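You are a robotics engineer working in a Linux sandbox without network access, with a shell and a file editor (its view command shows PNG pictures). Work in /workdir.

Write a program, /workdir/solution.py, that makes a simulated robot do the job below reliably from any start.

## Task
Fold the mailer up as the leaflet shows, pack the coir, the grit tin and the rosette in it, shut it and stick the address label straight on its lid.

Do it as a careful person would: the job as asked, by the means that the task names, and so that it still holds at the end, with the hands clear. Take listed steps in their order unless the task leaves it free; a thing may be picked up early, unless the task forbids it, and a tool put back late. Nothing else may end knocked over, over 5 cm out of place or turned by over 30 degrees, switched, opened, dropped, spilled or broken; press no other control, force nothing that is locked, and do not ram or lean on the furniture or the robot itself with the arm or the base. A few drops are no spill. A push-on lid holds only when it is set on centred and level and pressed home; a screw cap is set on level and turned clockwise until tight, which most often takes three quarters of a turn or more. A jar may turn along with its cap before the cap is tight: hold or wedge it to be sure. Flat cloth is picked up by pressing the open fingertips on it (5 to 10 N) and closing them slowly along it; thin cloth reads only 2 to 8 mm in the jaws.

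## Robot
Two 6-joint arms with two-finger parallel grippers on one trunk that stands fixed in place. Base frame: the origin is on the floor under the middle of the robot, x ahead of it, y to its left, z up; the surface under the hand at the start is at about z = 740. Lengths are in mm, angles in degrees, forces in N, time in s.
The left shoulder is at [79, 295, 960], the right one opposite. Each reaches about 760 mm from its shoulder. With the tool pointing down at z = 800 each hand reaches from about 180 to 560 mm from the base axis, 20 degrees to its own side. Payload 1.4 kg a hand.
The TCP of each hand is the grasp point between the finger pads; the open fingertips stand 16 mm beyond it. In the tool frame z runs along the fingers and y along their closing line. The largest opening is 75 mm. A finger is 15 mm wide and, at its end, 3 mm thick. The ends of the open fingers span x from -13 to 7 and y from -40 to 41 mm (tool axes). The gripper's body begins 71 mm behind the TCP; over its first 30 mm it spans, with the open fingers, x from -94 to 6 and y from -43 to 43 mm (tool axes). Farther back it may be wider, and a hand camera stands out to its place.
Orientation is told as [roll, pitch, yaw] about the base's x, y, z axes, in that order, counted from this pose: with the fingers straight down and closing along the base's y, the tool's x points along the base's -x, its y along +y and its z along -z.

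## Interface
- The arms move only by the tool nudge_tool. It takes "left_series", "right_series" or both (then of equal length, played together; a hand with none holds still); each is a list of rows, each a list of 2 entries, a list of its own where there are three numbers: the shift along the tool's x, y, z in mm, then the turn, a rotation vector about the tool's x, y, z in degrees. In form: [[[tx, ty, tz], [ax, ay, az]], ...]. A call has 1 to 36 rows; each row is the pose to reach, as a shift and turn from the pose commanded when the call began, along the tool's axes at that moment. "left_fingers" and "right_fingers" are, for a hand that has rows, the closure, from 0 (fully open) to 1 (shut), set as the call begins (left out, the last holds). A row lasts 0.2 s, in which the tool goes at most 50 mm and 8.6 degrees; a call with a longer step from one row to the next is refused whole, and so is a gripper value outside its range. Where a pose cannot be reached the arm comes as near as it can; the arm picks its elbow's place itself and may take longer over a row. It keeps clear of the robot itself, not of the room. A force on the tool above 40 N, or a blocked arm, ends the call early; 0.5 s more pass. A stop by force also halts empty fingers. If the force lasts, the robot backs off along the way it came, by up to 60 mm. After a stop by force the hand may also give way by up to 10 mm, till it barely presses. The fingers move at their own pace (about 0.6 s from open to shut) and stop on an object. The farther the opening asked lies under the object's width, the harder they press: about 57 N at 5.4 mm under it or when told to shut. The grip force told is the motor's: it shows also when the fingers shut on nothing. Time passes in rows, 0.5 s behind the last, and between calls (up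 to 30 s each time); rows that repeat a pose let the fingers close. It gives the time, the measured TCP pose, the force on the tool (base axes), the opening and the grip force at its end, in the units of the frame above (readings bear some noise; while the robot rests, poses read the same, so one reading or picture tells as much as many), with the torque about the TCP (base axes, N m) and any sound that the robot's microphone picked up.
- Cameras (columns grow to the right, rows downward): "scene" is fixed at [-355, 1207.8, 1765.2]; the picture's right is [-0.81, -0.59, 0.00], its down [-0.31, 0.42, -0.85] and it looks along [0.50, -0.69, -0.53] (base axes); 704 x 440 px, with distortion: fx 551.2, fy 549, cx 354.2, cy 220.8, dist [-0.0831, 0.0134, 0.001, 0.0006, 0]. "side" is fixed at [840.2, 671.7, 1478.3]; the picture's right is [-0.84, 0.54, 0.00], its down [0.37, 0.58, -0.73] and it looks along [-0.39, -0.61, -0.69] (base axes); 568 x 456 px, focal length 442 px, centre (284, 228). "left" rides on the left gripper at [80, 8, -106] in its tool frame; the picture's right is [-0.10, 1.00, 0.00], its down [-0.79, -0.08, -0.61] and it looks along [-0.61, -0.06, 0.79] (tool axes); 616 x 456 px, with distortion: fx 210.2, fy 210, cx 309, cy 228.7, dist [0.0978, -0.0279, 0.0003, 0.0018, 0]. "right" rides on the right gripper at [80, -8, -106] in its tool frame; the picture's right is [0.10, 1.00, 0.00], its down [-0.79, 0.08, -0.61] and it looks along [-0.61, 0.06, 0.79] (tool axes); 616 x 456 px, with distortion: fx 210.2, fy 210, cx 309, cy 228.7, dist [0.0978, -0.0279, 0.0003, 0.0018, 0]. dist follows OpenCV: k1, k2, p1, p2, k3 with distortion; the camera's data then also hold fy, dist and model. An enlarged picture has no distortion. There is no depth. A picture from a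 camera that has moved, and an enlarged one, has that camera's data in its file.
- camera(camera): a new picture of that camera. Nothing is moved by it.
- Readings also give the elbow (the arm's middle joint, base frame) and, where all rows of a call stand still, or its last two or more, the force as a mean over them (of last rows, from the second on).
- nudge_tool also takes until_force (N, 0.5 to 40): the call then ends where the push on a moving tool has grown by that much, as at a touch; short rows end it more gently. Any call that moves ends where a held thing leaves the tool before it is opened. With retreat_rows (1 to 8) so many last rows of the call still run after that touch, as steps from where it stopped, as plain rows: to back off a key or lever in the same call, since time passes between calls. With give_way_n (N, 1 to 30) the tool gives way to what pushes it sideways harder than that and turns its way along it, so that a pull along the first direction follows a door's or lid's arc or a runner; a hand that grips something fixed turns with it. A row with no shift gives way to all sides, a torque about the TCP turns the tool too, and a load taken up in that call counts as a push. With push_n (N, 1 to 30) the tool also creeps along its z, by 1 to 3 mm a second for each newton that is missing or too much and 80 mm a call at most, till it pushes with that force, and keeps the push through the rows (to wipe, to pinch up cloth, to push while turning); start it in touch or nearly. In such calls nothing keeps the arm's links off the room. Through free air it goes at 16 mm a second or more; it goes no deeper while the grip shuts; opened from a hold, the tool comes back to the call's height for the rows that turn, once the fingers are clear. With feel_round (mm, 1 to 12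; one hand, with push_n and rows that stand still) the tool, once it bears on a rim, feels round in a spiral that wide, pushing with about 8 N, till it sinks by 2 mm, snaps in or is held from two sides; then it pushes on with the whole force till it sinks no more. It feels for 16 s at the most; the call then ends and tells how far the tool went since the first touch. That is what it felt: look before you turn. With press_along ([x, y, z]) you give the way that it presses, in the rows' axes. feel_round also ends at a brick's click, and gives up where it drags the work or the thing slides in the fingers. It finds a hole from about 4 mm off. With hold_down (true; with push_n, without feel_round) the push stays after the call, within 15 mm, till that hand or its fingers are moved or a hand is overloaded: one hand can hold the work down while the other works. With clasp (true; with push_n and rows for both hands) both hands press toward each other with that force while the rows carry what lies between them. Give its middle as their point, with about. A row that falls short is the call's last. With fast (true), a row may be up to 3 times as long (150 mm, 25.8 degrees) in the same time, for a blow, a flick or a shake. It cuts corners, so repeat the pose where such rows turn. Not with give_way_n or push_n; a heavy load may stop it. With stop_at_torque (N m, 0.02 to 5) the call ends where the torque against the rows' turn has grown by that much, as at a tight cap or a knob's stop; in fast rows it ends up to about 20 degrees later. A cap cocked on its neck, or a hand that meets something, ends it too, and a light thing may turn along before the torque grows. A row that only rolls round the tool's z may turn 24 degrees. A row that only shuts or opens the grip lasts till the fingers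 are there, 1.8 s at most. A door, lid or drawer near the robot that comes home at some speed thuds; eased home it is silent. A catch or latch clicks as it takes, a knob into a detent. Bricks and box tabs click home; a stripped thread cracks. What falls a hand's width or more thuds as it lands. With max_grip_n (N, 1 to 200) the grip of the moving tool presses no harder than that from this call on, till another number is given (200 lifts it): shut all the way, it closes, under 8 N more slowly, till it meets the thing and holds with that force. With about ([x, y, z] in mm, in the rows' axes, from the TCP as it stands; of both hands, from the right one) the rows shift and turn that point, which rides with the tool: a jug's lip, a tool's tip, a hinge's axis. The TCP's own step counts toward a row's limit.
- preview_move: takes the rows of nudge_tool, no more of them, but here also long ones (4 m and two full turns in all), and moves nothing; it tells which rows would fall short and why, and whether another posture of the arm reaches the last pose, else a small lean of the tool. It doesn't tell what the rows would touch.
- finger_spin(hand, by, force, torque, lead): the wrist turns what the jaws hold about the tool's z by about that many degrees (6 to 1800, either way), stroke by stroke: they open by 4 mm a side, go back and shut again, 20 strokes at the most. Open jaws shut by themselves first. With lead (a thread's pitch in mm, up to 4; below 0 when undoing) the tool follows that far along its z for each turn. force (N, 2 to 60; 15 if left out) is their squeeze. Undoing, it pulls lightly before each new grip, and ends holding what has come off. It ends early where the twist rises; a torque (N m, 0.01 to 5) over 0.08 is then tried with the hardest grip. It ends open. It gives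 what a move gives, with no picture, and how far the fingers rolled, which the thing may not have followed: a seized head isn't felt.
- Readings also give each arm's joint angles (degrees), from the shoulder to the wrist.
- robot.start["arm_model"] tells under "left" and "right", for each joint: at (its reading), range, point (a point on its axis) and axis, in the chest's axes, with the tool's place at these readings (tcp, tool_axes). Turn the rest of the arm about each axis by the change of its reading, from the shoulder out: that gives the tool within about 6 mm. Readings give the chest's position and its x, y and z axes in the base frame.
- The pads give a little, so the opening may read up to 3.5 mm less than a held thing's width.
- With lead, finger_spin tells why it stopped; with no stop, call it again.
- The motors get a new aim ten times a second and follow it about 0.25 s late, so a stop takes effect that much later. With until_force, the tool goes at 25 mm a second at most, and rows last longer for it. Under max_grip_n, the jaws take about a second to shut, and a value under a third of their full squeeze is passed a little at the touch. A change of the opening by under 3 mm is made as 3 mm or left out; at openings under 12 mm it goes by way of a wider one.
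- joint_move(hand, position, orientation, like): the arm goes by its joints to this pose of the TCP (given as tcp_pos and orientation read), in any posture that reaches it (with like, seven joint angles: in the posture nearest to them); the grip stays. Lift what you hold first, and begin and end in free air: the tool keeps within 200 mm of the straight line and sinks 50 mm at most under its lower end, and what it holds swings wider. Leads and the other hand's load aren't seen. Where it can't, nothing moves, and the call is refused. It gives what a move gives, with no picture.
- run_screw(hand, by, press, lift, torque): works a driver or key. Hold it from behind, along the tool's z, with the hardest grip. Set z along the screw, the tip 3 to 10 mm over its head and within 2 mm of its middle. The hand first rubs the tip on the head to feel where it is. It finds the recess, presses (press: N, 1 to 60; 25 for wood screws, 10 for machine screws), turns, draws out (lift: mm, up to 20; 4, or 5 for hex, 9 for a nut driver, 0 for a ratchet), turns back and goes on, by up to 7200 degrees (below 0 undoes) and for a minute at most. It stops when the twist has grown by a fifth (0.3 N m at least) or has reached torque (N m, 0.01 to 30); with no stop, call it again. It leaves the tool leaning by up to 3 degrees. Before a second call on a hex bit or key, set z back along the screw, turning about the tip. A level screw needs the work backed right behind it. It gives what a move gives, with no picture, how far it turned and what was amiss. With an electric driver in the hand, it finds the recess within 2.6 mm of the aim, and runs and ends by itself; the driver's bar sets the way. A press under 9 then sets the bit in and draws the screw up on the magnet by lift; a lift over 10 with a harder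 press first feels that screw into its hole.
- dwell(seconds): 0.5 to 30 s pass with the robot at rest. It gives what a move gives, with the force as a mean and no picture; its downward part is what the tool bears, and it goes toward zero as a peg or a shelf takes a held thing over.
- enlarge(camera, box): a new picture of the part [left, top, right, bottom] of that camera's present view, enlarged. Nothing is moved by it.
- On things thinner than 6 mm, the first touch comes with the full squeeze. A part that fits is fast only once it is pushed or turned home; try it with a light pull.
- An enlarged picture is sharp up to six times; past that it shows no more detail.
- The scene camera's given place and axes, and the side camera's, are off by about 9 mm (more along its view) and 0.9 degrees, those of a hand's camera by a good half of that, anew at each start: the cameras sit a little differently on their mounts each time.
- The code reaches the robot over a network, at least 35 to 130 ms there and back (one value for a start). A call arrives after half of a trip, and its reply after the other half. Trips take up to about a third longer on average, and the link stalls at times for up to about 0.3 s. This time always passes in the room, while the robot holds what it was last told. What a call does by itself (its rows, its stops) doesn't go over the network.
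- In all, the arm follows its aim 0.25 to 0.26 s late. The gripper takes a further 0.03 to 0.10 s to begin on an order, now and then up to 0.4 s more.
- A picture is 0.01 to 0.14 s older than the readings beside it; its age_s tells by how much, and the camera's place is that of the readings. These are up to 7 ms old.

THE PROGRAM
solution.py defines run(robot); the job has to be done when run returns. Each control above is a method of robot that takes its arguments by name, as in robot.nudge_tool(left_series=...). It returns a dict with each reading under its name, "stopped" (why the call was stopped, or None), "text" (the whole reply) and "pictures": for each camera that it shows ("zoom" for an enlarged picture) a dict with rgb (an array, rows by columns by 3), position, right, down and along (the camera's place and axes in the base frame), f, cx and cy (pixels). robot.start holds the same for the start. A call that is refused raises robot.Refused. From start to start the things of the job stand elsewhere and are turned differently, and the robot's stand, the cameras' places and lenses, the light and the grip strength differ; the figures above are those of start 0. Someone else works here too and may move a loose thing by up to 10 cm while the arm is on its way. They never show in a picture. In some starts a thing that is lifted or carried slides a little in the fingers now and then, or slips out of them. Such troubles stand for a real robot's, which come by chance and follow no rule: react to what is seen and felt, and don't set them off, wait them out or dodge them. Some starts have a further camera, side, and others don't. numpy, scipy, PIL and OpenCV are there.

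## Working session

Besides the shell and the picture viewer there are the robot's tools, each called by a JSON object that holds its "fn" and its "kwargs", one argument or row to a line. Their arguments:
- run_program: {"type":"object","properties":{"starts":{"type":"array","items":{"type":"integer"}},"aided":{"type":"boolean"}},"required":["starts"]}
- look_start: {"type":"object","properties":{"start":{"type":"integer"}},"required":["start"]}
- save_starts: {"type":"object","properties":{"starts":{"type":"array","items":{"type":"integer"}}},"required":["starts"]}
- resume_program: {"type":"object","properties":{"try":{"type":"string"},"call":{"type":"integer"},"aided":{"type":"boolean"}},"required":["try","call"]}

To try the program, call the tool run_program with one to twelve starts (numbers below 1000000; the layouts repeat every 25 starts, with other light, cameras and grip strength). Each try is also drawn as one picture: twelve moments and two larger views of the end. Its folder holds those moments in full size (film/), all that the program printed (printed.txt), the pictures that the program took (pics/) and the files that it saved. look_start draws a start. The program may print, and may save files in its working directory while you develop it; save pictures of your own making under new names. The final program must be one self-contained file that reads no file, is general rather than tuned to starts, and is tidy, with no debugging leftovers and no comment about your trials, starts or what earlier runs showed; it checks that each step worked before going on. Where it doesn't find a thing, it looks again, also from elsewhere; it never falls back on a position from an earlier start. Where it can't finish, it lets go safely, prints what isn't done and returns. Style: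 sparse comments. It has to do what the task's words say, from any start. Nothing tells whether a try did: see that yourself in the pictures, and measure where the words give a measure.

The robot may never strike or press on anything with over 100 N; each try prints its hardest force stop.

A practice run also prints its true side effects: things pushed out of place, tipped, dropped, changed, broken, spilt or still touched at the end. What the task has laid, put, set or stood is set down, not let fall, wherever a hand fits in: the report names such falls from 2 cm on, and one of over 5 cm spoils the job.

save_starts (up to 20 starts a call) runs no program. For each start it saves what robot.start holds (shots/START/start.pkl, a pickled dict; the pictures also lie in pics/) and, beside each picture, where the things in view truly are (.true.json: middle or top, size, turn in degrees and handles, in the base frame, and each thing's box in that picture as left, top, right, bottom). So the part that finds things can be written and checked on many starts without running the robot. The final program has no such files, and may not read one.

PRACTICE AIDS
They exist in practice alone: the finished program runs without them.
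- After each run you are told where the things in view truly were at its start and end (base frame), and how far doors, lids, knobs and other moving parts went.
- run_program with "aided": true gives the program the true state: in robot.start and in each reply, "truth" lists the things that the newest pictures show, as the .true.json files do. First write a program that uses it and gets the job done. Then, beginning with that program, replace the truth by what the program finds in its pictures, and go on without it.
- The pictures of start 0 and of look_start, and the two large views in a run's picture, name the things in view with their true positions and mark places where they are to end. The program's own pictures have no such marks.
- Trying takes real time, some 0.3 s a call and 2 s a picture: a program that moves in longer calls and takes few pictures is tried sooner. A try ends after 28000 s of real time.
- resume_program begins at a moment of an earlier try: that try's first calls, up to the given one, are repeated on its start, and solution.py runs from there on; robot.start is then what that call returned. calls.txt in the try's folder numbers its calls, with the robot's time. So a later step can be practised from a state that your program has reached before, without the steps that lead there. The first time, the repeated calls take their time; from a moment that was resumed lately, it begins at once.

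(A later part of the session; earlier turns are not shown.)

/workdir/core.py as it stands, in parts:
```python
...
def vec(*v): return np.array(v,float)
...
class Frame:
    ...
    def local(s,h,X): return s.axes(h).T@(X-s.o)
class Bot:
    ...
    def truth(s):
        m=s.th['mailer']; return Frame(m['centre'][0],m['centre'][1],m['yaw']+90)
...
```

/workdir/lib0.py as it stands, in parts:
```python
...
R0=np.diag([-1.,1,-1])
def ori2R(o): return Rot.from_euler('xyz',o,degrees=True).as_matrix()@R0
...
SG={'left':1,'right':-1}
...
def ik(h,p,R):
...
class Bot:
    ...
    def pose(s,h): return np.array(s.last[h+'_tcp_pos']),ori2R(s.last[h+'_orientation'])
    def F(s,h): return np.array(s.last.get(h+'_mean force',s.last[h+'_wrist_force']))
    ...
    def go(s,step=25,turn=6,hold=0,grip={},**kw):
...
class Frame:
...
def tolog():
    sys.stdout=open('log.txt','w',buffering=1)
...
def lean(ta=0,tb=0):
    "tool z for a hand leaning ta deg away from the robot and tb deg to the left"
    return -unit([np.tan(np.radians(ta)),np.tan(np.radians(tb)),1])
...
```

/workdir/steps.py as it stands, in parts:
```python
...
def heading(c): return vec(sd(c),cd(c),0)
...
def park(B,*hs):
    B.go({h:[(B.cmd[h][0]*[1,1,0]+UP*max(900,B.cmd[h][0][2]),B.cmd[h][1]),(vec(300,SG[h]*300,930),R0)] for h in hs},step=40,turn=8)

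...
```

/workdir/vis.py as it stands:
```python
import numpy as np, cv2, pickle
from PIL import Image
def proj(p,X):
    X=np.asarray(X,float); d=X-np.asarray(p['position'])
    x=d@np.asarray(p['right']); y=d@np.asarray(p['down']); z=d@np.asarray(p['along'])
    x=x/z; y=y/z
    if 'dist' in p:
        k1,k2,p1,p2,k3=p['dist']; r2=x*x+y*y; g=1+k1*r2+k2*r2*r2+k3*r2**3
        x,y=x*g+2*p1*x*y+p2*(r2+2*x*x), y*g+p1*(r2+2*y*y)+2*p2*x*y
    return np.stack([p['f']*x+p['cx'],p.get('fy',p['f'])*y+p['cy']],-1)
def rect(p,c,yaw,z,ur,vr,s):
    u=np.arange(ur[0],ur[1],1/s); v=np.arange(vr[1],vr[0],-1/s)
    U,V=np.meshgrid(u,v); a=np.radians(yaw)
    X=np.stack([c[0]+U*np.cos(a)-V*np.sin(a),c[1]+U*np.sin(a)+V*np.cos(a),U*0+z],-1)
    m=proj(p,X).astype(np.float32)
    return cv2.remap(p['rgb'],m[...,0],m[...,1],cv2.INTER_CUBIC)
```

View /workdir/v/a.png

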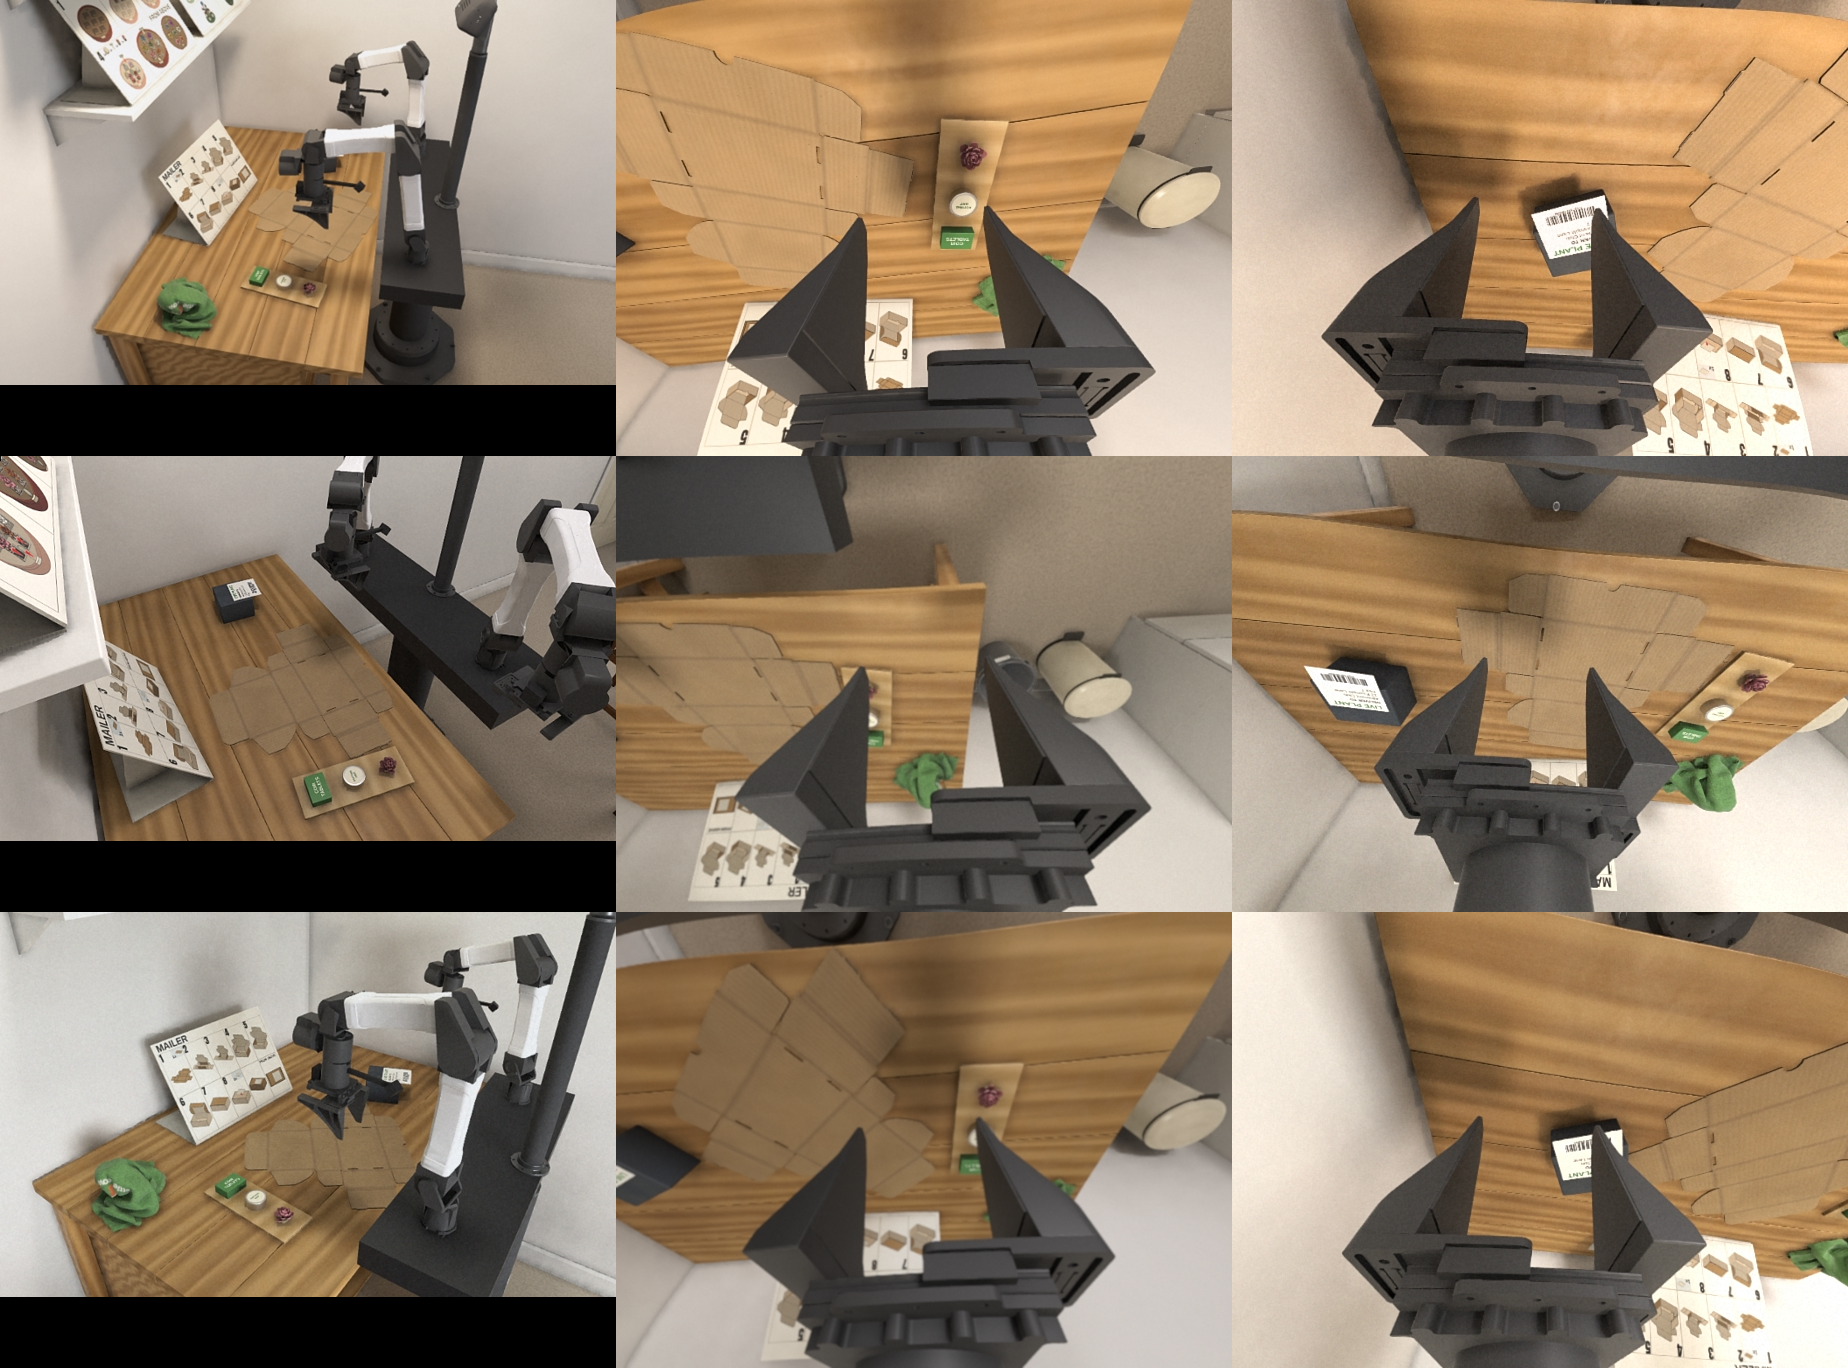

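View /workdir/v/blank_top.png

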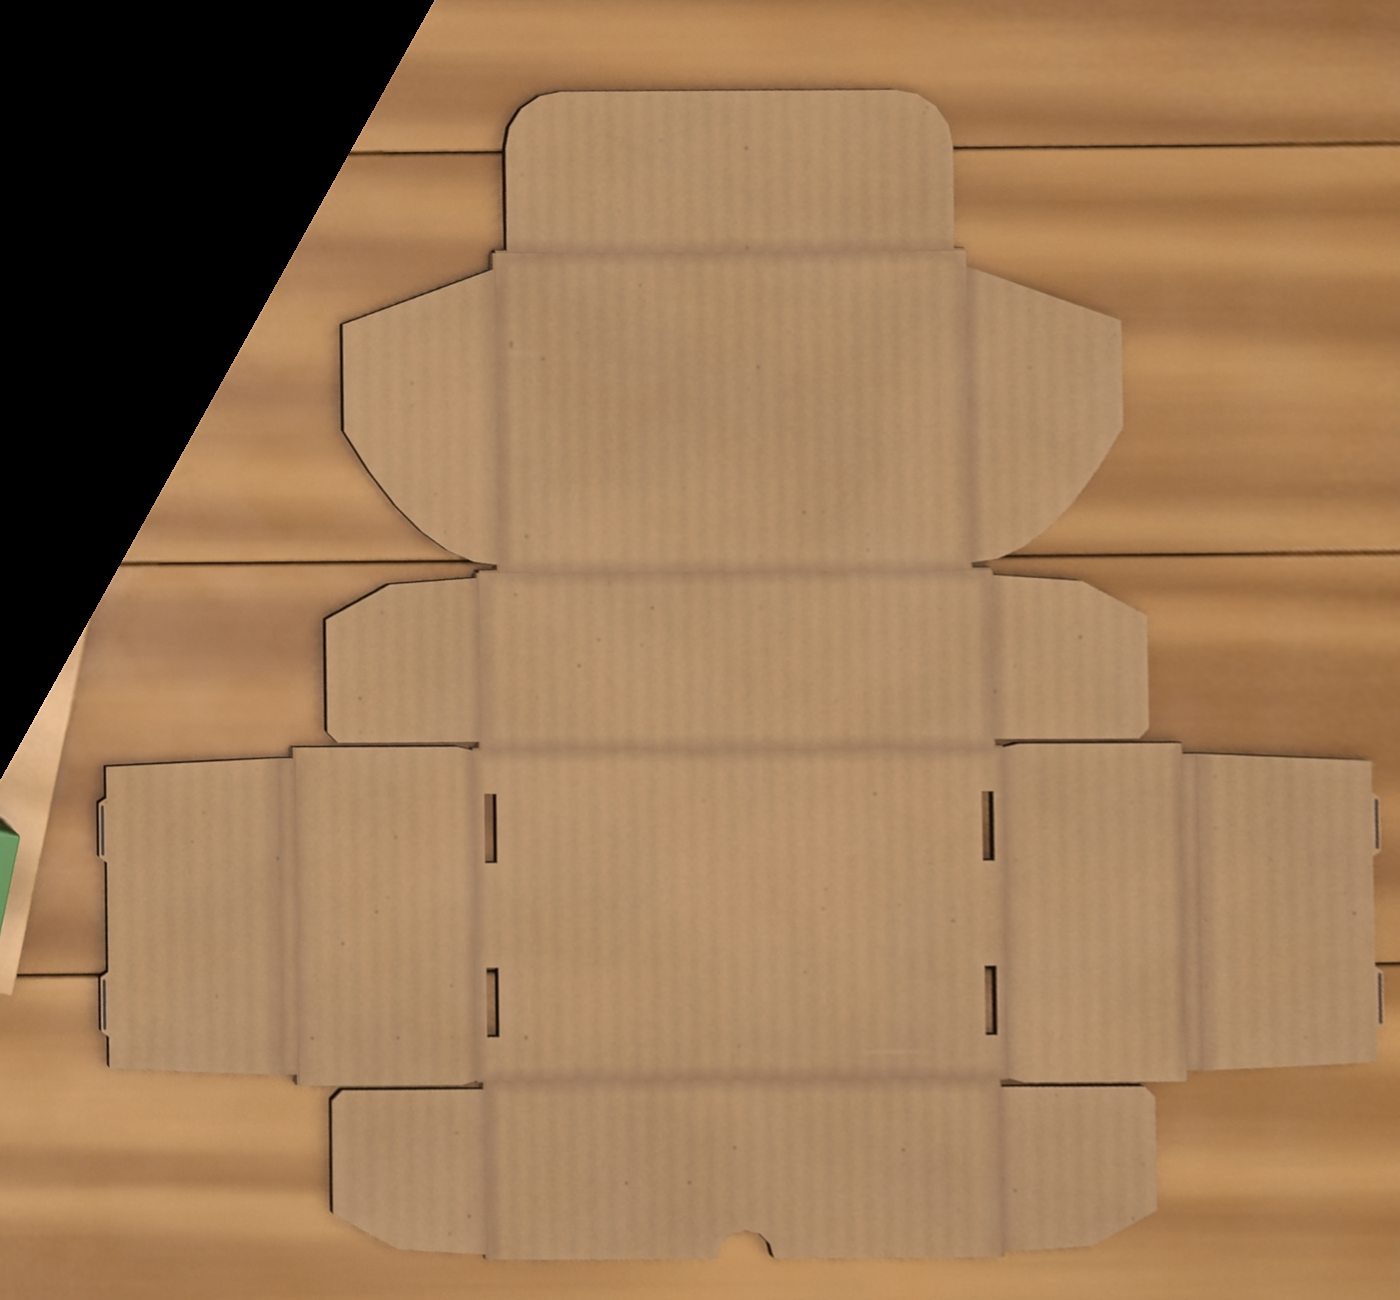

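```bash
cd /workdir; python3 - <<'EOF'
import pickle,json,numpy as np
np.set_printoptions(precision=1,suppress=True,linewidth=170)
from lib0 import ori2R
for n in range(25):
    s=pickle.load(open(f'shots/{n}/start.pkl','rb')); out=[]
    for h in ('left','right'):
        p=s['pictures'][h]; T=ori2R(s[h+'_orientation'])
        out+=[T.T@(np.array(p['position'])-s[h+'_tcp_pos']),(T.T@np.array(p['along'])*100).round(),p['f'],p['rgb'].shape[:2]]
    if n<12: print(n,*out,s['pictures']['scene']['position'],'side' in s['pictures'])
print(s['pictures']['left'].keys()); print([k for k in s if k!='pictures'])
t=json.load(open('shots/3/pics/000_left.true.json')); print(str(t)[:900])
EOF
cat > solution.py <<'EOF'
import sys,pickle; sys.path.insert(0,'/workdir')
from steps import *
def run(robot):
    tolog(); B=Bot(robot); M=B.truth(); W=Frame(*M.o[:2],0); rng=np.random.default_rng(int(M.o[0])); data=[]
    park(B,L,R)
    for h in SG:
        n=0; q0=ik(h,*B.cmd[h])[0]
        while n<26:
            c=rng.choice([0,-45,-90,-90,-130,-160]); ta=rng.uniform(-38,25); tb=rng.uniform(-5,45)
            P=W(h,(rng.uniform(-100,150),rng.uniform(-20,170),rng.uniform(60,150)),lean(ta,tb),heading(c))
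            q,m=ik(h,*P); cam=P[0]+P[1]@(80,0,-106); al=P[1]@(-.61,0,.79); root=P[0]+P[1]@(-98,0,-62)
            if m<12 or al[2]>-.5 or min(cam[2],root[2])<865 or abs(q[5]-q0[5])>100: continue
            hit=M.local(L,cam+al*(740-cam[2])/al[2])
            if abs(hit[0]-50)>130 or abs(hit[1])>130: continue
            B.go({h:P},{h:0},step=35,turn=8,rest=1); q0=q
            r=B.r.camera(camera=h); n+=1
            data.append(dict(h=h,pic=r['pictures'][h],q=B.last[h+'_joint angles'],pose=B.pose(h),cmd=B.cmd[h],F=B.F(h)))
        B.go({h:(vec(300,SG[h]*300,930),R0)},{h:75},step=35,turn=8,rest=1)
        data.append(dict(h=h,pic=B.r.camera(camera=h)['pictures'][h],q=B.last[h+'_joint angles'],pose=B.pose(h),cmd=B.cmd[h],F=B.F(h)))
    pickle.dump(dict(data=data,truth=B.th,arm=robot.start['arm_model'],start=robot.start),open('data.pkl','wb'))
EOF
```

```text
0 [  80.5    8.9 -105.6] [-61.  -6.  79.] 210.2 (456, 616) [  79.1   -8.  -106.5] [-61.   6.  79.] 210.2 (456, 616) [-355.  1207.8 1765.2] True
1 [  79.1    9.2 -105.6] [-61.  -6.  79.] 210.2 (456, 616) [  79.6   -8.5 -106.2] [-61.   6.  79.] 210.2 (456, 616) [ 628.   585.2 1629.6] True
2 [  78.1    9.  -105.8] [-61.  -6.  79.] 210.2 (456, 616) [  79.9   -8.4 -106.4] [-61.   6.  79.] 210.2 (456, 616) [  29.7   -8.8 1476.4] True
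3 [  79.8    6.  -105.6] [-61.  -6.  79.] 210.2 (456, 616) [  79.4   -7.1 -106.6] [-61.   6.  79.] 210.2 (456, 616) [ 198.5 1402.6 1906.4] True
4 [  78.5    8.9 -106.1] [-61.  -6.  79.] 210.2 (456, 616) [  79.9   -8.2 -106.3] [-61.   6.  79.] 210.2 (456, 616) [ 726.4  627.1 1592.7] True
5 [  78.7    9.6 -105.4] [-61.  -6.  79.] 210.2 (456, 616) [  79.5   -8.6 -106.3] [-61.   6.  79.] 210.2 (456, 616) [ 669.2  607.  1619.8] True
6 [  78.7    6.1 -105.5] [-61.  -6.  79.] 210.2 (456, 616) [  80.    -7.4 -106.5] [-61.   6.  79.] 210.2 (456, 616) [ -63.9 1155.5 2001. ] True
7 [  78.4    8.4 -105.7] [-61.  -6.  79.] 210.2 (456, 616) [  79.4   -8.5 -106.3] [-61.   6.  79.] 210.2 (456, 616) [ 143.7  895.3 1404.5] True
8 [  81.1    8.  -105.6] [-61.  -6.  79.] 210.2 (456, 616) [  75.3   -7.6 -101.6] [-61.   6.  79.] 210.2 (456, 616) [ 786.8  704.4 1584. ] True
9 [  80.5    9.5 -105.2] [-61.  -6.  79.] 210.2 (456, 616) [  78.8   -8.2 -106.3] [-61.   6.  79.] 210.2 (456, 616) [ 784.1 1034.9 1654.5] True
10 [  81.7    8.7 -105.4] [-61.  -6.  79.] 210.2 (456, 616) [  78.6   -8.  -106.4] [-61.   6.  79.] 210.2 (456, 616) [ 820.6  631.  1415.9] True
11 [  80.6    8.5 -105.6] [-61.  -6.  79.] 210.2 (456, 616) [  79.3   -8.1 -106.5] [-61.   6.  79.] 210.2 (456, 616) [ 715.1  809.6 1949.7] True
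dict_keys(['position', 'right', 'down', 'along', 'f', 'cx', 'cy', 'fy', 'dist', 'model', 'age_s', 'rgb'])
['stopped', 'text', 'time_s', 'left_tcp_pos', 'left_orientation', 'left_wrist_force', 'left_moment', 'left_grip_width', 'left_grasp_force', 'left_joint angles', 'left_elbow', 'right_tcp_pos', 'right_orientation', 'right_wrist_force', 'right_moment', 'right_grip_width', 'right_grasp_force', 'right_joint angles', 'right_elbow', 'chest position', 'chest axes', 'arm_model']
{'time_s': 0.0, 'things': [{'name': 'mailer', 'centre': [357.0, 59.0, 741.0], 'size': [206.0, 128.0, 3.0], 'yaw': -109.0, 'tilt': 0, 'foot_top_z': [740.0, 743.0], 'box': [33, 96, 211, 207]}, {'name': 'coir', 'centre': [546.0, 377.0, 760.0], 'size': [64.0, 44.0, 22.0], 'yaw': -99.0, 'tilt': 0, 'foot_top_z': [749.0, 771.0], 'box': [324, 226, 359, 249]}, {'name': 'mailer inside', 'top': [361.0, 58.0, 743.0], 'size': [162.0, 101.0], 'yaw': -109.0}, {'name': 'grit tin', 'centre': [462.0, 390.0, 760.0], 'size': [51.0, 51.0, 23.0], 'yaw': -99.0, 'tilt': 0, 'foot_top_z': [749.0, 772.0], 'box': [333, 187, 362, 217]}, {'name': 'rosette', 'centre': [380.0, 404.0, 766.0], 'size': [43.0, 46.0, 33.0], 'yaw': -99.0, 'tilt': 0, 'foot_top_z': [749.0, 782.0], 'box': [343, 142, 371, 171]}, {'name': 'address label', 'centre': [417.0, -331.0, 815.0], 'size': [100.0, 92.0, 0.0], 'yaw': -70.0, 'tilt': 0, 'foot
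```

{"fn": "run_program", "kwargs": {
  "starts": [15,3,8],
  "aided": true
}}

```text
start 15: the program ran to its end; ended at 137 s after 109 calls; force stops 0; side effects: none; picture: runs/102_start15/film.png
truly, at the start (base frame, mm): mailer middle [368.0, 19.0, 741.0], turned -91.0 degrees; coir middle [482.0, 425.0, 760.0], turned -83.0 degrees; mailer inside top [372.0, 19.0, 743.0], turned -91.0 degrees; grit tin middle [398.0, 415.0, 760.0], turned -83.0 degrees; rosette middle [315.0, 407.0, 766.0], turned -83.0 degrees; address label middle [375.0, -320.0, 815.0], turned -100.0 degrees; mailer right front ear middle [269.0, -109.0, 741.0], turned to -0.0 degrees (shut 90.0, open 0.0); mailer front wall middle [269.0, 20.0, 741.0], turned to 0.0 degrees (shut 90.0, open 0.0); mailer right outer wall middle [366.0, -119.0, 741.0], turned to 0.0 degrees (shut 90.0, open 0.0); mailer right wall top middle [365.0, -157.0, 741.0], turned to 0.0 degrees (shut 90.0, open 0.0); mailer right inner wall middle [365.0, -194.0, 741.0], turned to 0.0 degrees (shut 90.0, open 0.0); mailer left front ear middle [272.0, 149.0, 741.0], turned to -0.0 degrees (shut 90.0, open 0.0); mailer right back ear middle [463.0, -111.0, 741.0], turned to 0.0 degrees (shut 90.0, open 0.0); mailer back wall middle [466.0, 18.0, 741.0], turned to -0.0 degrees (shut 90.0, open 0.0); mailer left outer wall middle [369.0, 157.0, 741.0], turned to 0.0 degrees (shut 90.0, open 0.0); goods board middle [398.0, 415.0, 744.0], turned -83.0 degrees
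truly, at the end (base frame, mm): mailer middle [368.0, 19.0, 741.0], turned -91.0 degrees; coir middle [482.0, 425.0, 760.0], turned -83.0 degrees; mailer inside top [372.0, 19.0, 743.0], turned -91.0 degrees; grit tin middle [398.0, 415.0, 760.0], turned -83.0 degrees; rosette middle [315.0, 407.0, 766.0], turned -83.0 degrees; address label middle [375.0, -320.0, 815.0], turned -100.0 degrees; label feeder middle [412.0, -327.0, 777.0], turned -100.0 degrees; mailer left inner wall middle [370.0, 232.0, 741.0], turned to 0.0 degrees (shut 90.0, open 0.0); mailer right inner wall middle [365.0, -194.0, 741.0], turned to 0.0 degrees (shut 90.0, open 0.0); mailer left wall top middle [370.0, 195.0, 741.0], turned to 0.0 degrees (shut 90.0, open 0.0); goods board middle [398.0, 415.0, 744.0], turned -83.0 degrees; mailer left front ear middle [272.0, 149.0, 741.0], turned to -0.0 degrees (shut 90.0, open 0.0); mailer right wall top middle [365.0, -157.0, 741.0], turned to 0.0 degrees (shut 90.0, open 0.0); mailer left outer wall middle [369.0, 157.0, 741.0], turned to 0.0 degrees (shut 90.0, open 0.0); mailer right outer wall middle [366.0, -119.0, 741.0], turned to 0.0 degrees (shut 90.0, open 0.0); mailer right front ear middle [269.0, -109.0, 741.0], turned to -0.0 degrees (shut 90.0, open 0.0)
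truly, parts that move: mailer right front ear turns from 90 (shut) to 0 (open) degrees: -0 at the start, -0 to -0 on the way, -0 at the end; mailer front wall turns from 90 (shut) to 0 (open) degrees: 0 at the start, 0 to 0 on the way, 0 at the end; mailer right outer wall turns from 90 (shut) to 0 (open) degrees: 0 at the start, 0 to 0 on the way, 0 at the end; mailer right wall top turns from 90 (shut) to 0 (open) degrees: 0 at the start, 0 to 0 on the way, 0 at the end; mailer right inner wall turns from 90 (shut) to 0 (open) degrees: 0 at the start, 0 to 0 on the way, 0 at the end; mailer left front ear turns from 90 (shut) to 0 (open) degrees: -0 at the start, -0 to -0 on the way, -0 at the end; mailer right back ear turns from 90 (shut) to 0 (open) degrees: 0 at the start, 0 to 0 on the way, 0 at the end; mailer back wall turns from 90 (shut) to 0 (open) degrees: -0 at the start, -0 to -0 on the way, -0 at the end

start 3: the program ran to its end; ended at 125 s after 109 calls; force stops 0; side effects: none; picture: runs/102_start3/film.png
truly, at the start (base frame, mm): mailer middle [357.0, 59.0, 741.0], turned -109.0 degrees; coir middle [546.0, 377.0, 760.0], turned -99.0 degrees; mailer inside top [361.0, 58.0, 743.0], turned -109.0 degrees; grit tin middle [462.0, 390.0, 760.0], turned -99.0 degrees; rosette middle [380.0, 404.0, 766.0], turned -99.0 degrees; address label middle [417.0, -331.0, 815.0], turned -70.0 degrees; label feeder middle [452.0, -318.0, 777.0], turned -70.0 degrees; mailer left inner wall middle [426.0, 261.0, 741.0], turned to 0.0 degrees (shut 90.0, open 0.0); mailer left front ear middle [307.0, 213.0, 741.0], turned to -0.0 degrees (shut 90.0, open 0.0); mailer left wall top middle [414.0, 226.0, 741.0], turned to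 0.0 degrees (shut 90.0, open 0.0); goods board middle [462.0, 390.0, 744.0], turned -99.0 degrees; mailer left outer wall middle [402.0, 190.0, 741.0], turned to 0.0 degrees (shut 90.0, open 0.0); mailer right inner wall middle [288.0, -142.0, 741.0], turned to 0.0 degrees (shut 90.0, open 0.0); mailer left back ear middle [491.0, 150.0, 741.0], turned to 0.0 degrees (shut 90.0, open 0.0); mailer right wall top middle [300.0, -107.0, 741.0], turned to 0.0 degrees (shut 90.0, open 0.0); mailer front wall middle [264.0, 91.0, 741.0], turned to 0.0 degrees (shut 90.0, open 0.0)
truly, at the end (base frame, mm): mailer middle [357.0, 59.0, 741.0], turned -109.0 degrees; coir middle [546.0, 377.0, 760.0], turned -99.0 degrees; mailer inside top [361.0, 58.0, 743.0], turned -109.0 degrees; grit tin middle [462.0, 390.0, 760.0], turned -99.0 degrees; rosette middle [380.0, 404.0, 766.0], turned -99.0 degrees; address label middle [417.0, -331.0, 815.0], turned -70.0 degrees; mailer left front ear middle [307.0, 213.0, 741.0], turned to -0.0 degrees (shut 90.0, open 0.0); label feeder middle [452.0, -318.0, 777.0], turned -70.0 degrees; mailer left inner wall middle [426.0, 261.0, 741.0], turned to 0.0 degrees (shut 90.0, open 0.0); mailer left wall top middle [414.0, 226.0, 741.0], turned to 0.0 degrees (shut 90.0, open 0.0); mailer left outer wall middle [402.0, 190.0, 741.0], turned to 0.0 degrees (shut 90.0, open 0.0); mailer right inner wall middle [288.0, -142.0, 741.0], turned to 0.0 degrees (shut 90.0, open 0.0); goods board middle [462.0, 390.0, 744.0], turned -99.0 degrees; mailer right wall top middle [300.0, -107.0, 741.0], turned to 0.0 degrees (shut 90.0, open 0.0); mailer front wall middle [264.0, 91.0, 741.0], turned to 0.0 degrees (shut 90.0, open 0.0); mailer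 right outer wall middle [312.0, -71.0, 741.0], turned to 0.0 degrees (shut 90.0, open 0.0)
truly, parts that move: mailer left inner wall turns from 90 (shut) to 0 (open) degrees: 0 at the start, 0 to 0 on the way, 0 at the end; mailer left front ear turns from 90 (shut) to 0 (open) degrees: -0 at the start, -0 to -0 on the way, -0 at the end; mailer left wall top turns from 90 (shut) to 0 (open) degrees: 0 at the start, 0 to 0 on the way, 0 at the end; mailer left outer wall turns from 90 (shut) to 0 (open) degrees: 0 at the start, 0 to 0 on the way, 0 at the end; mailer right inner wall turns from 90 (shut) to 0 (open) degrees: 0 at the start, 0 to 0 on the way, 0 at the end; mailer left back ear turns from 90 (shut) to 0 (open) degrees: 0 at the start, 0 to 0 on the way, 0 at the end; mailer right wall top turns from 90 (shut) to 0 (open) degrees: 0 at the start, 0 to 0 on the way, 0 at the end; mailer front wall turns from 90 (shut) to 0 (open) degrees: 0 at the start, 0 to 0 on the way, 0 at the end

start 8: the program ran to its end; ended at 127 s after 109 calls; force stops 0; side effects: none; picture: runs/102_start8/film.png
truly, at the start (base frame, mm): mailer middle [404.0, 69.0, 741.0], turned -93.0 degrees; coir middle [586.0, 349.0, 760.0], turned -100.0 degrees; mailer inside top [408.0, 68.0, 743.0], turned -93.0 degrees; grit tin middle [502.0, 363.0, 760.0], turned -100.0 degrees; rosette middle [420.0, 379.0, 766.0], turned -100.0 degrees; address label middle [476.0, -360.0, 815.0], turned -95.0 degrees; mailer right front ear middle [299.0, -54.0, 741.0], turned to -0.0 degrees (shut 90.0, open 0.0); mailer front wall middle [305.0, 74.0, 741.0], turned to 0.0 degrees (shut 90.0, open 0.0); mailer right outer wall middle [396.0, -69.0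, 741.0], turned to 0.0 degrees (shut 90.0, open 0.0); mailer right wall top middle [394.0, -107.0, 741.0], turned to 0.0 degrees (shut 90.0, open 0.0); mailer right inner wall middle [392.0, -144.0, 741.0], turned to 0.0 degrees (shut 90.0, open 0.0); mailer right back ear middle [493.0, -65.0, 741.0], turned to 0.0 degrees (shut 90.0, open 0.0); mailer left front ear middle [314.0, 203.0, 741.0], turned to -0.0 degrees (shut 90.0, open 0.0); mailer back wall middle [502.0, 63.0, 741.0], turned to -0.0 degrees (shut 90.0, open 0.0); mailer left outer wall middle [411.0, 206.0, 741.0], turned to 0.0 degrees (shut 90.0, open 0.0); mailer left wall top middle [414.0, 244.0, 741.0], turned to 0.0 degrees (shut 90.0, open 0.0)
truly, at the end (base frame, mm): mailer middle [404.0, 69.0, 741.0], turned -93.0 degrees; coir middle [586.0, 349.0, 760.0], turned -100.0 degrees; mailer inside top [408.0, 68.0, 743.0], turned -93.0 degrees; grit tin middle [502.0, 363.0, 760.0], turned -100.0 degrees; rosette middle [420.0, 379.0, 766.0], turned -100.0 degrees; address label middle [476.0, -360.0, 815.0], turned -95.0 degrees; mailer left front ear middle [314.0, 203.0, 741.0], turned to -0.0 degrees (shut 90.0, open 0.0); mailer left inner wall middle [416.0, 281.0, 741.0], turned to 0.0 degrees (shut 90.0, open 0.0); mailer left wall top middle [414.0, 244.0, 741.0], turned to 0.0 degrees (shut 90.0, open 0.0); mailer left outer wall middle [411.0, 206.0, 741.0], turned to 0.0 degrees (shut 90.0, open 0.0); mailer right inner wall middle [392.0, -144.0, 741.0], turned to 0.0 degrees (shut 90.0, open 0.0); label feeder middle [513.0, -364.0, 777.0], turned -95.0 degrees; goods board middle [502.0, 363.0, 744.0], turned -100.0 degrees; mailer right wall top middle [394.0, -107.0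, 741.0], turned to 0.0 degrees (shut 90.0, open 0.0); mailer front wall middle [305.0, 74.0, 741.0], turned to 0.0 degrees (shut 90.0, open 0.0); mailer left back ear middle [508.0, 192.0, 741.0], turned to 0.0 degrees (shut 90.0, open 0.0)
truly, parts that move: mailer right front ear turns from 90 (shut) to 0 (open) degrees: -0 at the start, -0 to -0 on the way, -0 at the end; mailer front wall turns from 90 (shut) to 0 (open) degrees: 0 at the start, 0 to 0 on the way, 0 at the end; mailer right outer wall turns from 90 (shut) to 0 (open) degrees: 0 at the start, 0 to 0 on the way, 0 at the end; mailer right wall top turns from 90 (shut) to 0 (open) degrees: 0 at the start, 0 to 0 on the way, 0 at the end; mailer right inner wall turns from 90 (shut) to 0 (open) degrees: 0 at the start, 0 to 0 on the way, 0 at the end; mailer right back ear turns from 90 (shut) to 0 (open) degrees: 0 at the start, 0 to 0 on the way, 0 at the end; mailer left front ear turns from 90 (shut) to 0 (open) degrees: -0 at the start, -0 to -0 on the way, -0 at the end; mailer back wall turns from 90 (shut) to 0 (open) degrees: -0 at the start, -0 to -0 on the way, -0 at the end
```

```bash
cd /workdir; ls; wc -l *.py; cat core.py
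```

```text
__pycache__
cat.py
chk.py
core.py
dev.py
lg
lib0.py
model.py
pics
plotlay.py
runs
shots
solution.py
start0
steps.py
t1.py
v
vis.py
   10 cat.py
   16 chk.py
  124 core.py
   67 dev.py
  159 lib0.py
   92 model.py
   25 plotlay.py
   20 solution.py
  206 steps.py
   18 t1.py
   16 vis.py
  753 total
import sys, os
import numpy as np, cv2
from PIL import Image
from scipy.spatial.transform import Rotation as Rot
np.set_printoptions(precision=1,suppress=True,linewidth=170)
from lib0 import R0,ori2R,R2ori,rv,logR,unit,sd,cd,SG,LIM,fk,ik,toolR,KP,tolog,extra,proj,CAM
L,R='left','right'
OTHER={L:R,R:L}
UP=np.array([0,0,1.]); TIP=np.array([1,0,16.]); EDGE=np.array([7,0,16.])
def vec(*v): return np.array(v,float)
def lean(ta=0,tb=0):
    "direction from the fingertip to the wrist for a lean away from the robot (ta) and outward (tb)"
    return unit([np.tan(np.radians(ta)),np.tan(np.radians(tb)),1])
def slant(el,az):
    "the same from an elevation and an azimuth counted from outward toward the lid"
    return vec(cd(el)*sd(az),cd(el)*cd(az),sd(el))
class Frame:
    def __init__(s,x,y,yaw,z=740.):
        s.o=vec(x,y,z); s.yaw=yaw; s.R=rv([0,0,yaw])
    def axes(s,h): return s.R*[1,SG[h],1]
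    def __call__(s,h,tip,up=UP,cam=(-1,0,0),at=TIP,pad=None):
        A=s.axes(h); T=toolR(-A@up,A@vec(*cam)); p=s.o+A@vec(*tip)-T@at
        if pad is not None:
            d=A@vec(*pad); p=p-T[:,1]*np.sign(T[:,1]@d)*np.linalg.norm(d)
        return p,T
    def local(s,h,X): return s.axes(h).T@(X-s.o)
class Bot:
    def __init__(s,robot):
        s.r=robot; s.last=robot.start; s.cmd={}; s.th={}; s.pressed={}; s.note(robot.start)
        for h in SG: s.sync(h)
    def note(s,r):
        if 'left_tcp_pos' in r: s.last=r
        for t in r.get('truth',[]): s.th[t['name']]=t
        s.fresh={t['name'] for t in r.get('truth',[])}
        return r
    def pose(s,h): return np.array(s.last[h+'_tcp_pos']),ori2R(s.last[h+'_orientation'])
    def tip(s,h,at=TIP): p,T=s.pose(h); return p+T@at
    def F(s,h): return np.array(s.last.get(h+'_mean force',s.last[h+'_wrist_force']))
    def width(s,h): return s.last[h+'_grip_width']
    def sync(s,*hs):
        for h in hs: s.cmd[h]=s.pose(h)
    def level(s,*hs):
        for h in hs: s.cmd[h]=(np.r_[s.cmd[h][0][:2],s.pose(h)[0][2]],s.cmd[h][1])
    def send(s,rows,jaws={},**kw):
        N=len(next(iter(rows.values())))
        for i in range(0,N,36):
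            a=dict(kw)
            for h in rows:
                p0,T0=s.cmd[h]
                a[h+'_series']=[[(T0.T@(p-p0)).round(3).tolist(),logR(T0.T@T).round(3).tolist()] for p,T in rows[h][i:i+36]]
                if h in jaws: a[h+'_fingers']=1-jaws[h]/75
                if 'along' in kw: a['press_along']=(T0.T@unit(a.pop('along'))).round(4).tolist()
            r=s.note(s.r.nudge_tool(**a))
            for h in rows: s.cmd[h]=rows[h][i:i+36][-1]
            if 'out of reach' in r['text']: print('  SHORT',extra(r)[0][:5],extra(r)[0][64:170]); s.sync(*rows); break
            if r['stopped']:
                print('  STOP',r['stopped'][:120]); s.sync(*rows); break
        return r
    def go(s,ways,jaws={},step=25,turn=6,rest=0,**kw):
        ways={h:[s.cmd[h]]+(w if isinstance(w,list) else [w]) for h,w in ways.items()}
        rows={h:[] for h in ways}
        for k in range(1,max(len(w) for w in ways.values())):
            seg={h:(w[min(k-1,len(w)-1)],w[min(k,len(w)-1)]) for h,w in ways.items()}
            n=max(int(np.ceil(max(np.linalg.norm(b[0]-a[0])/step,np.linalg.norm(logR(a[1].T@b[1]))/turn,1e-3))) for a,b in seg.values())
            for h,(a,b) in seg.items():
                d=logR(a[1].T@b[1])
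                rows[h]+=[(a[0]+(b[0]-a[0])*i/n,a[1]@rv(d*i/n)) for i in range(1,n+1)]
        return s.send({h:w+w[-1:]*rest for h,w in rows.items()},jaws,**kw)
    def shift(s,ways,jaws={},**kw):
        return s.send({h:[(s.cmd[h][0]+d,s.cmd[h][1]) for d in ds] for h,ds in ways.items()},jaws,**kw)
    def settle(s,goals,tries=2,tol=1.2):
        for i in range(tries):
            e={h:g[0]-s.pose(h)[0] for h,g in goals.items()}
            if max(np.linalg.norm(v) for v in e.values())<tol: break
            s.shift({h:[v*min(.8,12/np.linalg.norm(v))]*2 for h,v in e.items()})
        for h,g in goals.items(): s.cmd[h]=(np.array(g[0]),s.cmd[h][1])
    def turn(s,h,axis,angle,at,step=3,jaws={},rest=1,**kw):
        p,T=s.cmd[h]; c=p+T@at; n=int(abs(angle)/step)+1
        Rs=[rv(axis*angle*min(1,i/n)) for i in range(1,n+1+rest)]
        return s.send({h:[(c+Q@(p-c),Q@T) for Q in Rs]},jaws,**kw)
    def give(s,h,F,at=TIP):
        "command shift that makes a fingertip push with the force F"
        P,A,T=fk(h,np.array(s.last[h+'_joint angles'])[[0,1,3,4,5,6]])
        J=np.cross(A,(P[6]+T@at-P[:6])/1000).T
        return 1000*J@((J.T@vec(*F))/KP)
    def feel(s,h,force=8):
        "lowers the hand till it stands on something"
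        for rows in (5,3,3,3,3,3):
            z=s.tip(h)[2]; s.shift({h:[0*UP]*rows},push_n=force,along=-UP)
            if z-s.tip(h)[2]<1 or s.F(h)[2]>force+1: return True
    def hold(s,h,force=22,brace=0*UP):
        s.feel(h); s.pressed[h]=0*UP; more=force-8
        for i in range(3):
            g=s.give(h,-UP*more+brace*(i==0)); n=int(np.linalg.norm(g)/8)+1; s.pressed[h]=s.pressed[h]+g
            s.shift({h:[g*min(1,i/n) for i in range(1,n+2)]})
            more=force+2-s.F(h)[2]
            if more<5: break
    def unhold(s,h,up=50*UP):
        g=s.pressed.pop(h,0*UP); s.shift({h:[-g/2,-g,-g]+[-g+up*i/3 for i in (1,2,3,3)]}); s.sync(h)
    # development aids
    def pic(s,cam,name=None):
        p=s.note(s.r.camera(camera=cam))['pictures'][cam]
        if name: Image.fromarray(p['rgb']).save(name+'.png')
        return p
    def zoom(s,cam,X,w,name):
        if not hasattr(s,'cams'): s.cams=dict(s.r.start.get('pictures',{}))
        if cam not in s.cams: s.cams[cam]=s.pic(cam)
        c=proj(s.cams[cam],X); H,W=s.cams[cam]['rgb'].shape[:2]
        h=w*H/W; x=np.clip(c[0],w,W-w); y=np.clip(c[1],h,H-h)
        p=s.note(s.r.enlarge(camera=cam,box=[int(x-w),int(y-h),int(x+w),int(y+h)]))['pictures']['zoom']
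        Image.fromarray(p['rgb']).save(name+'.png'); return p
    def truth(s):
        m=s.th['mailer']; return Frame(m['centre'][0],m['centre'][1],m['yaw']+90)
    def st(s,M,tag,h,*names,at=EDGE):
        m=s.th['mailer']; d=M.R.T@(np.array(m['centre'])-M.o)
        A=' '.join('%s=%s'%(''.join(w[0] for w in n.split()),'%.0f'%s.th['mailer '+n]['now'] if 'mailer '+n in s.fresh else '?') for n in names)
        print(tag,h[0],M.local(h,s.tip(h,at)).round(),'F',s.F(h).round(),'w%.0f'%s.width(h),'oF%.0f'%s.F(OTHER[h])[2],A,'u',np.degrees(np.arcsin(M.axes(h).T@-s.pose(h)[1][:,2])).round().astype(int)[:2],*([np.array(s.last[h+'_joint angles'])[[0,1,3,4,5,6]].round().astype(int)] if getattr(s,'q',0) else []),'M %.0f %.0f %.0f r%.0f t%.0f'%(*d,m['yaw']+90-M.yaw,m['tilt']))
    def all(s):
        m=s.th['mailer']
        print('  ALL',' | '.join(f"{n[7:]} {t['now']:.0f}" for n,t in s.th.items() if 'now' in t and abs(t['now'])>2 and n in s.fresh),'| M',m['centre'],m['yaw']+90,m['tilt'])
def lead(h,pose,F,at=EDGE):
    "the command that brings a fingertip to this pose against the force F"
    P,A,T=fk(h,ik(h,*pose)[0]); J=np.cross(A,(P[6]+T@at-P[:6])/1000).T
    return pose[0]+1000*J@((J.T@F)/KP),pose[1]
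```

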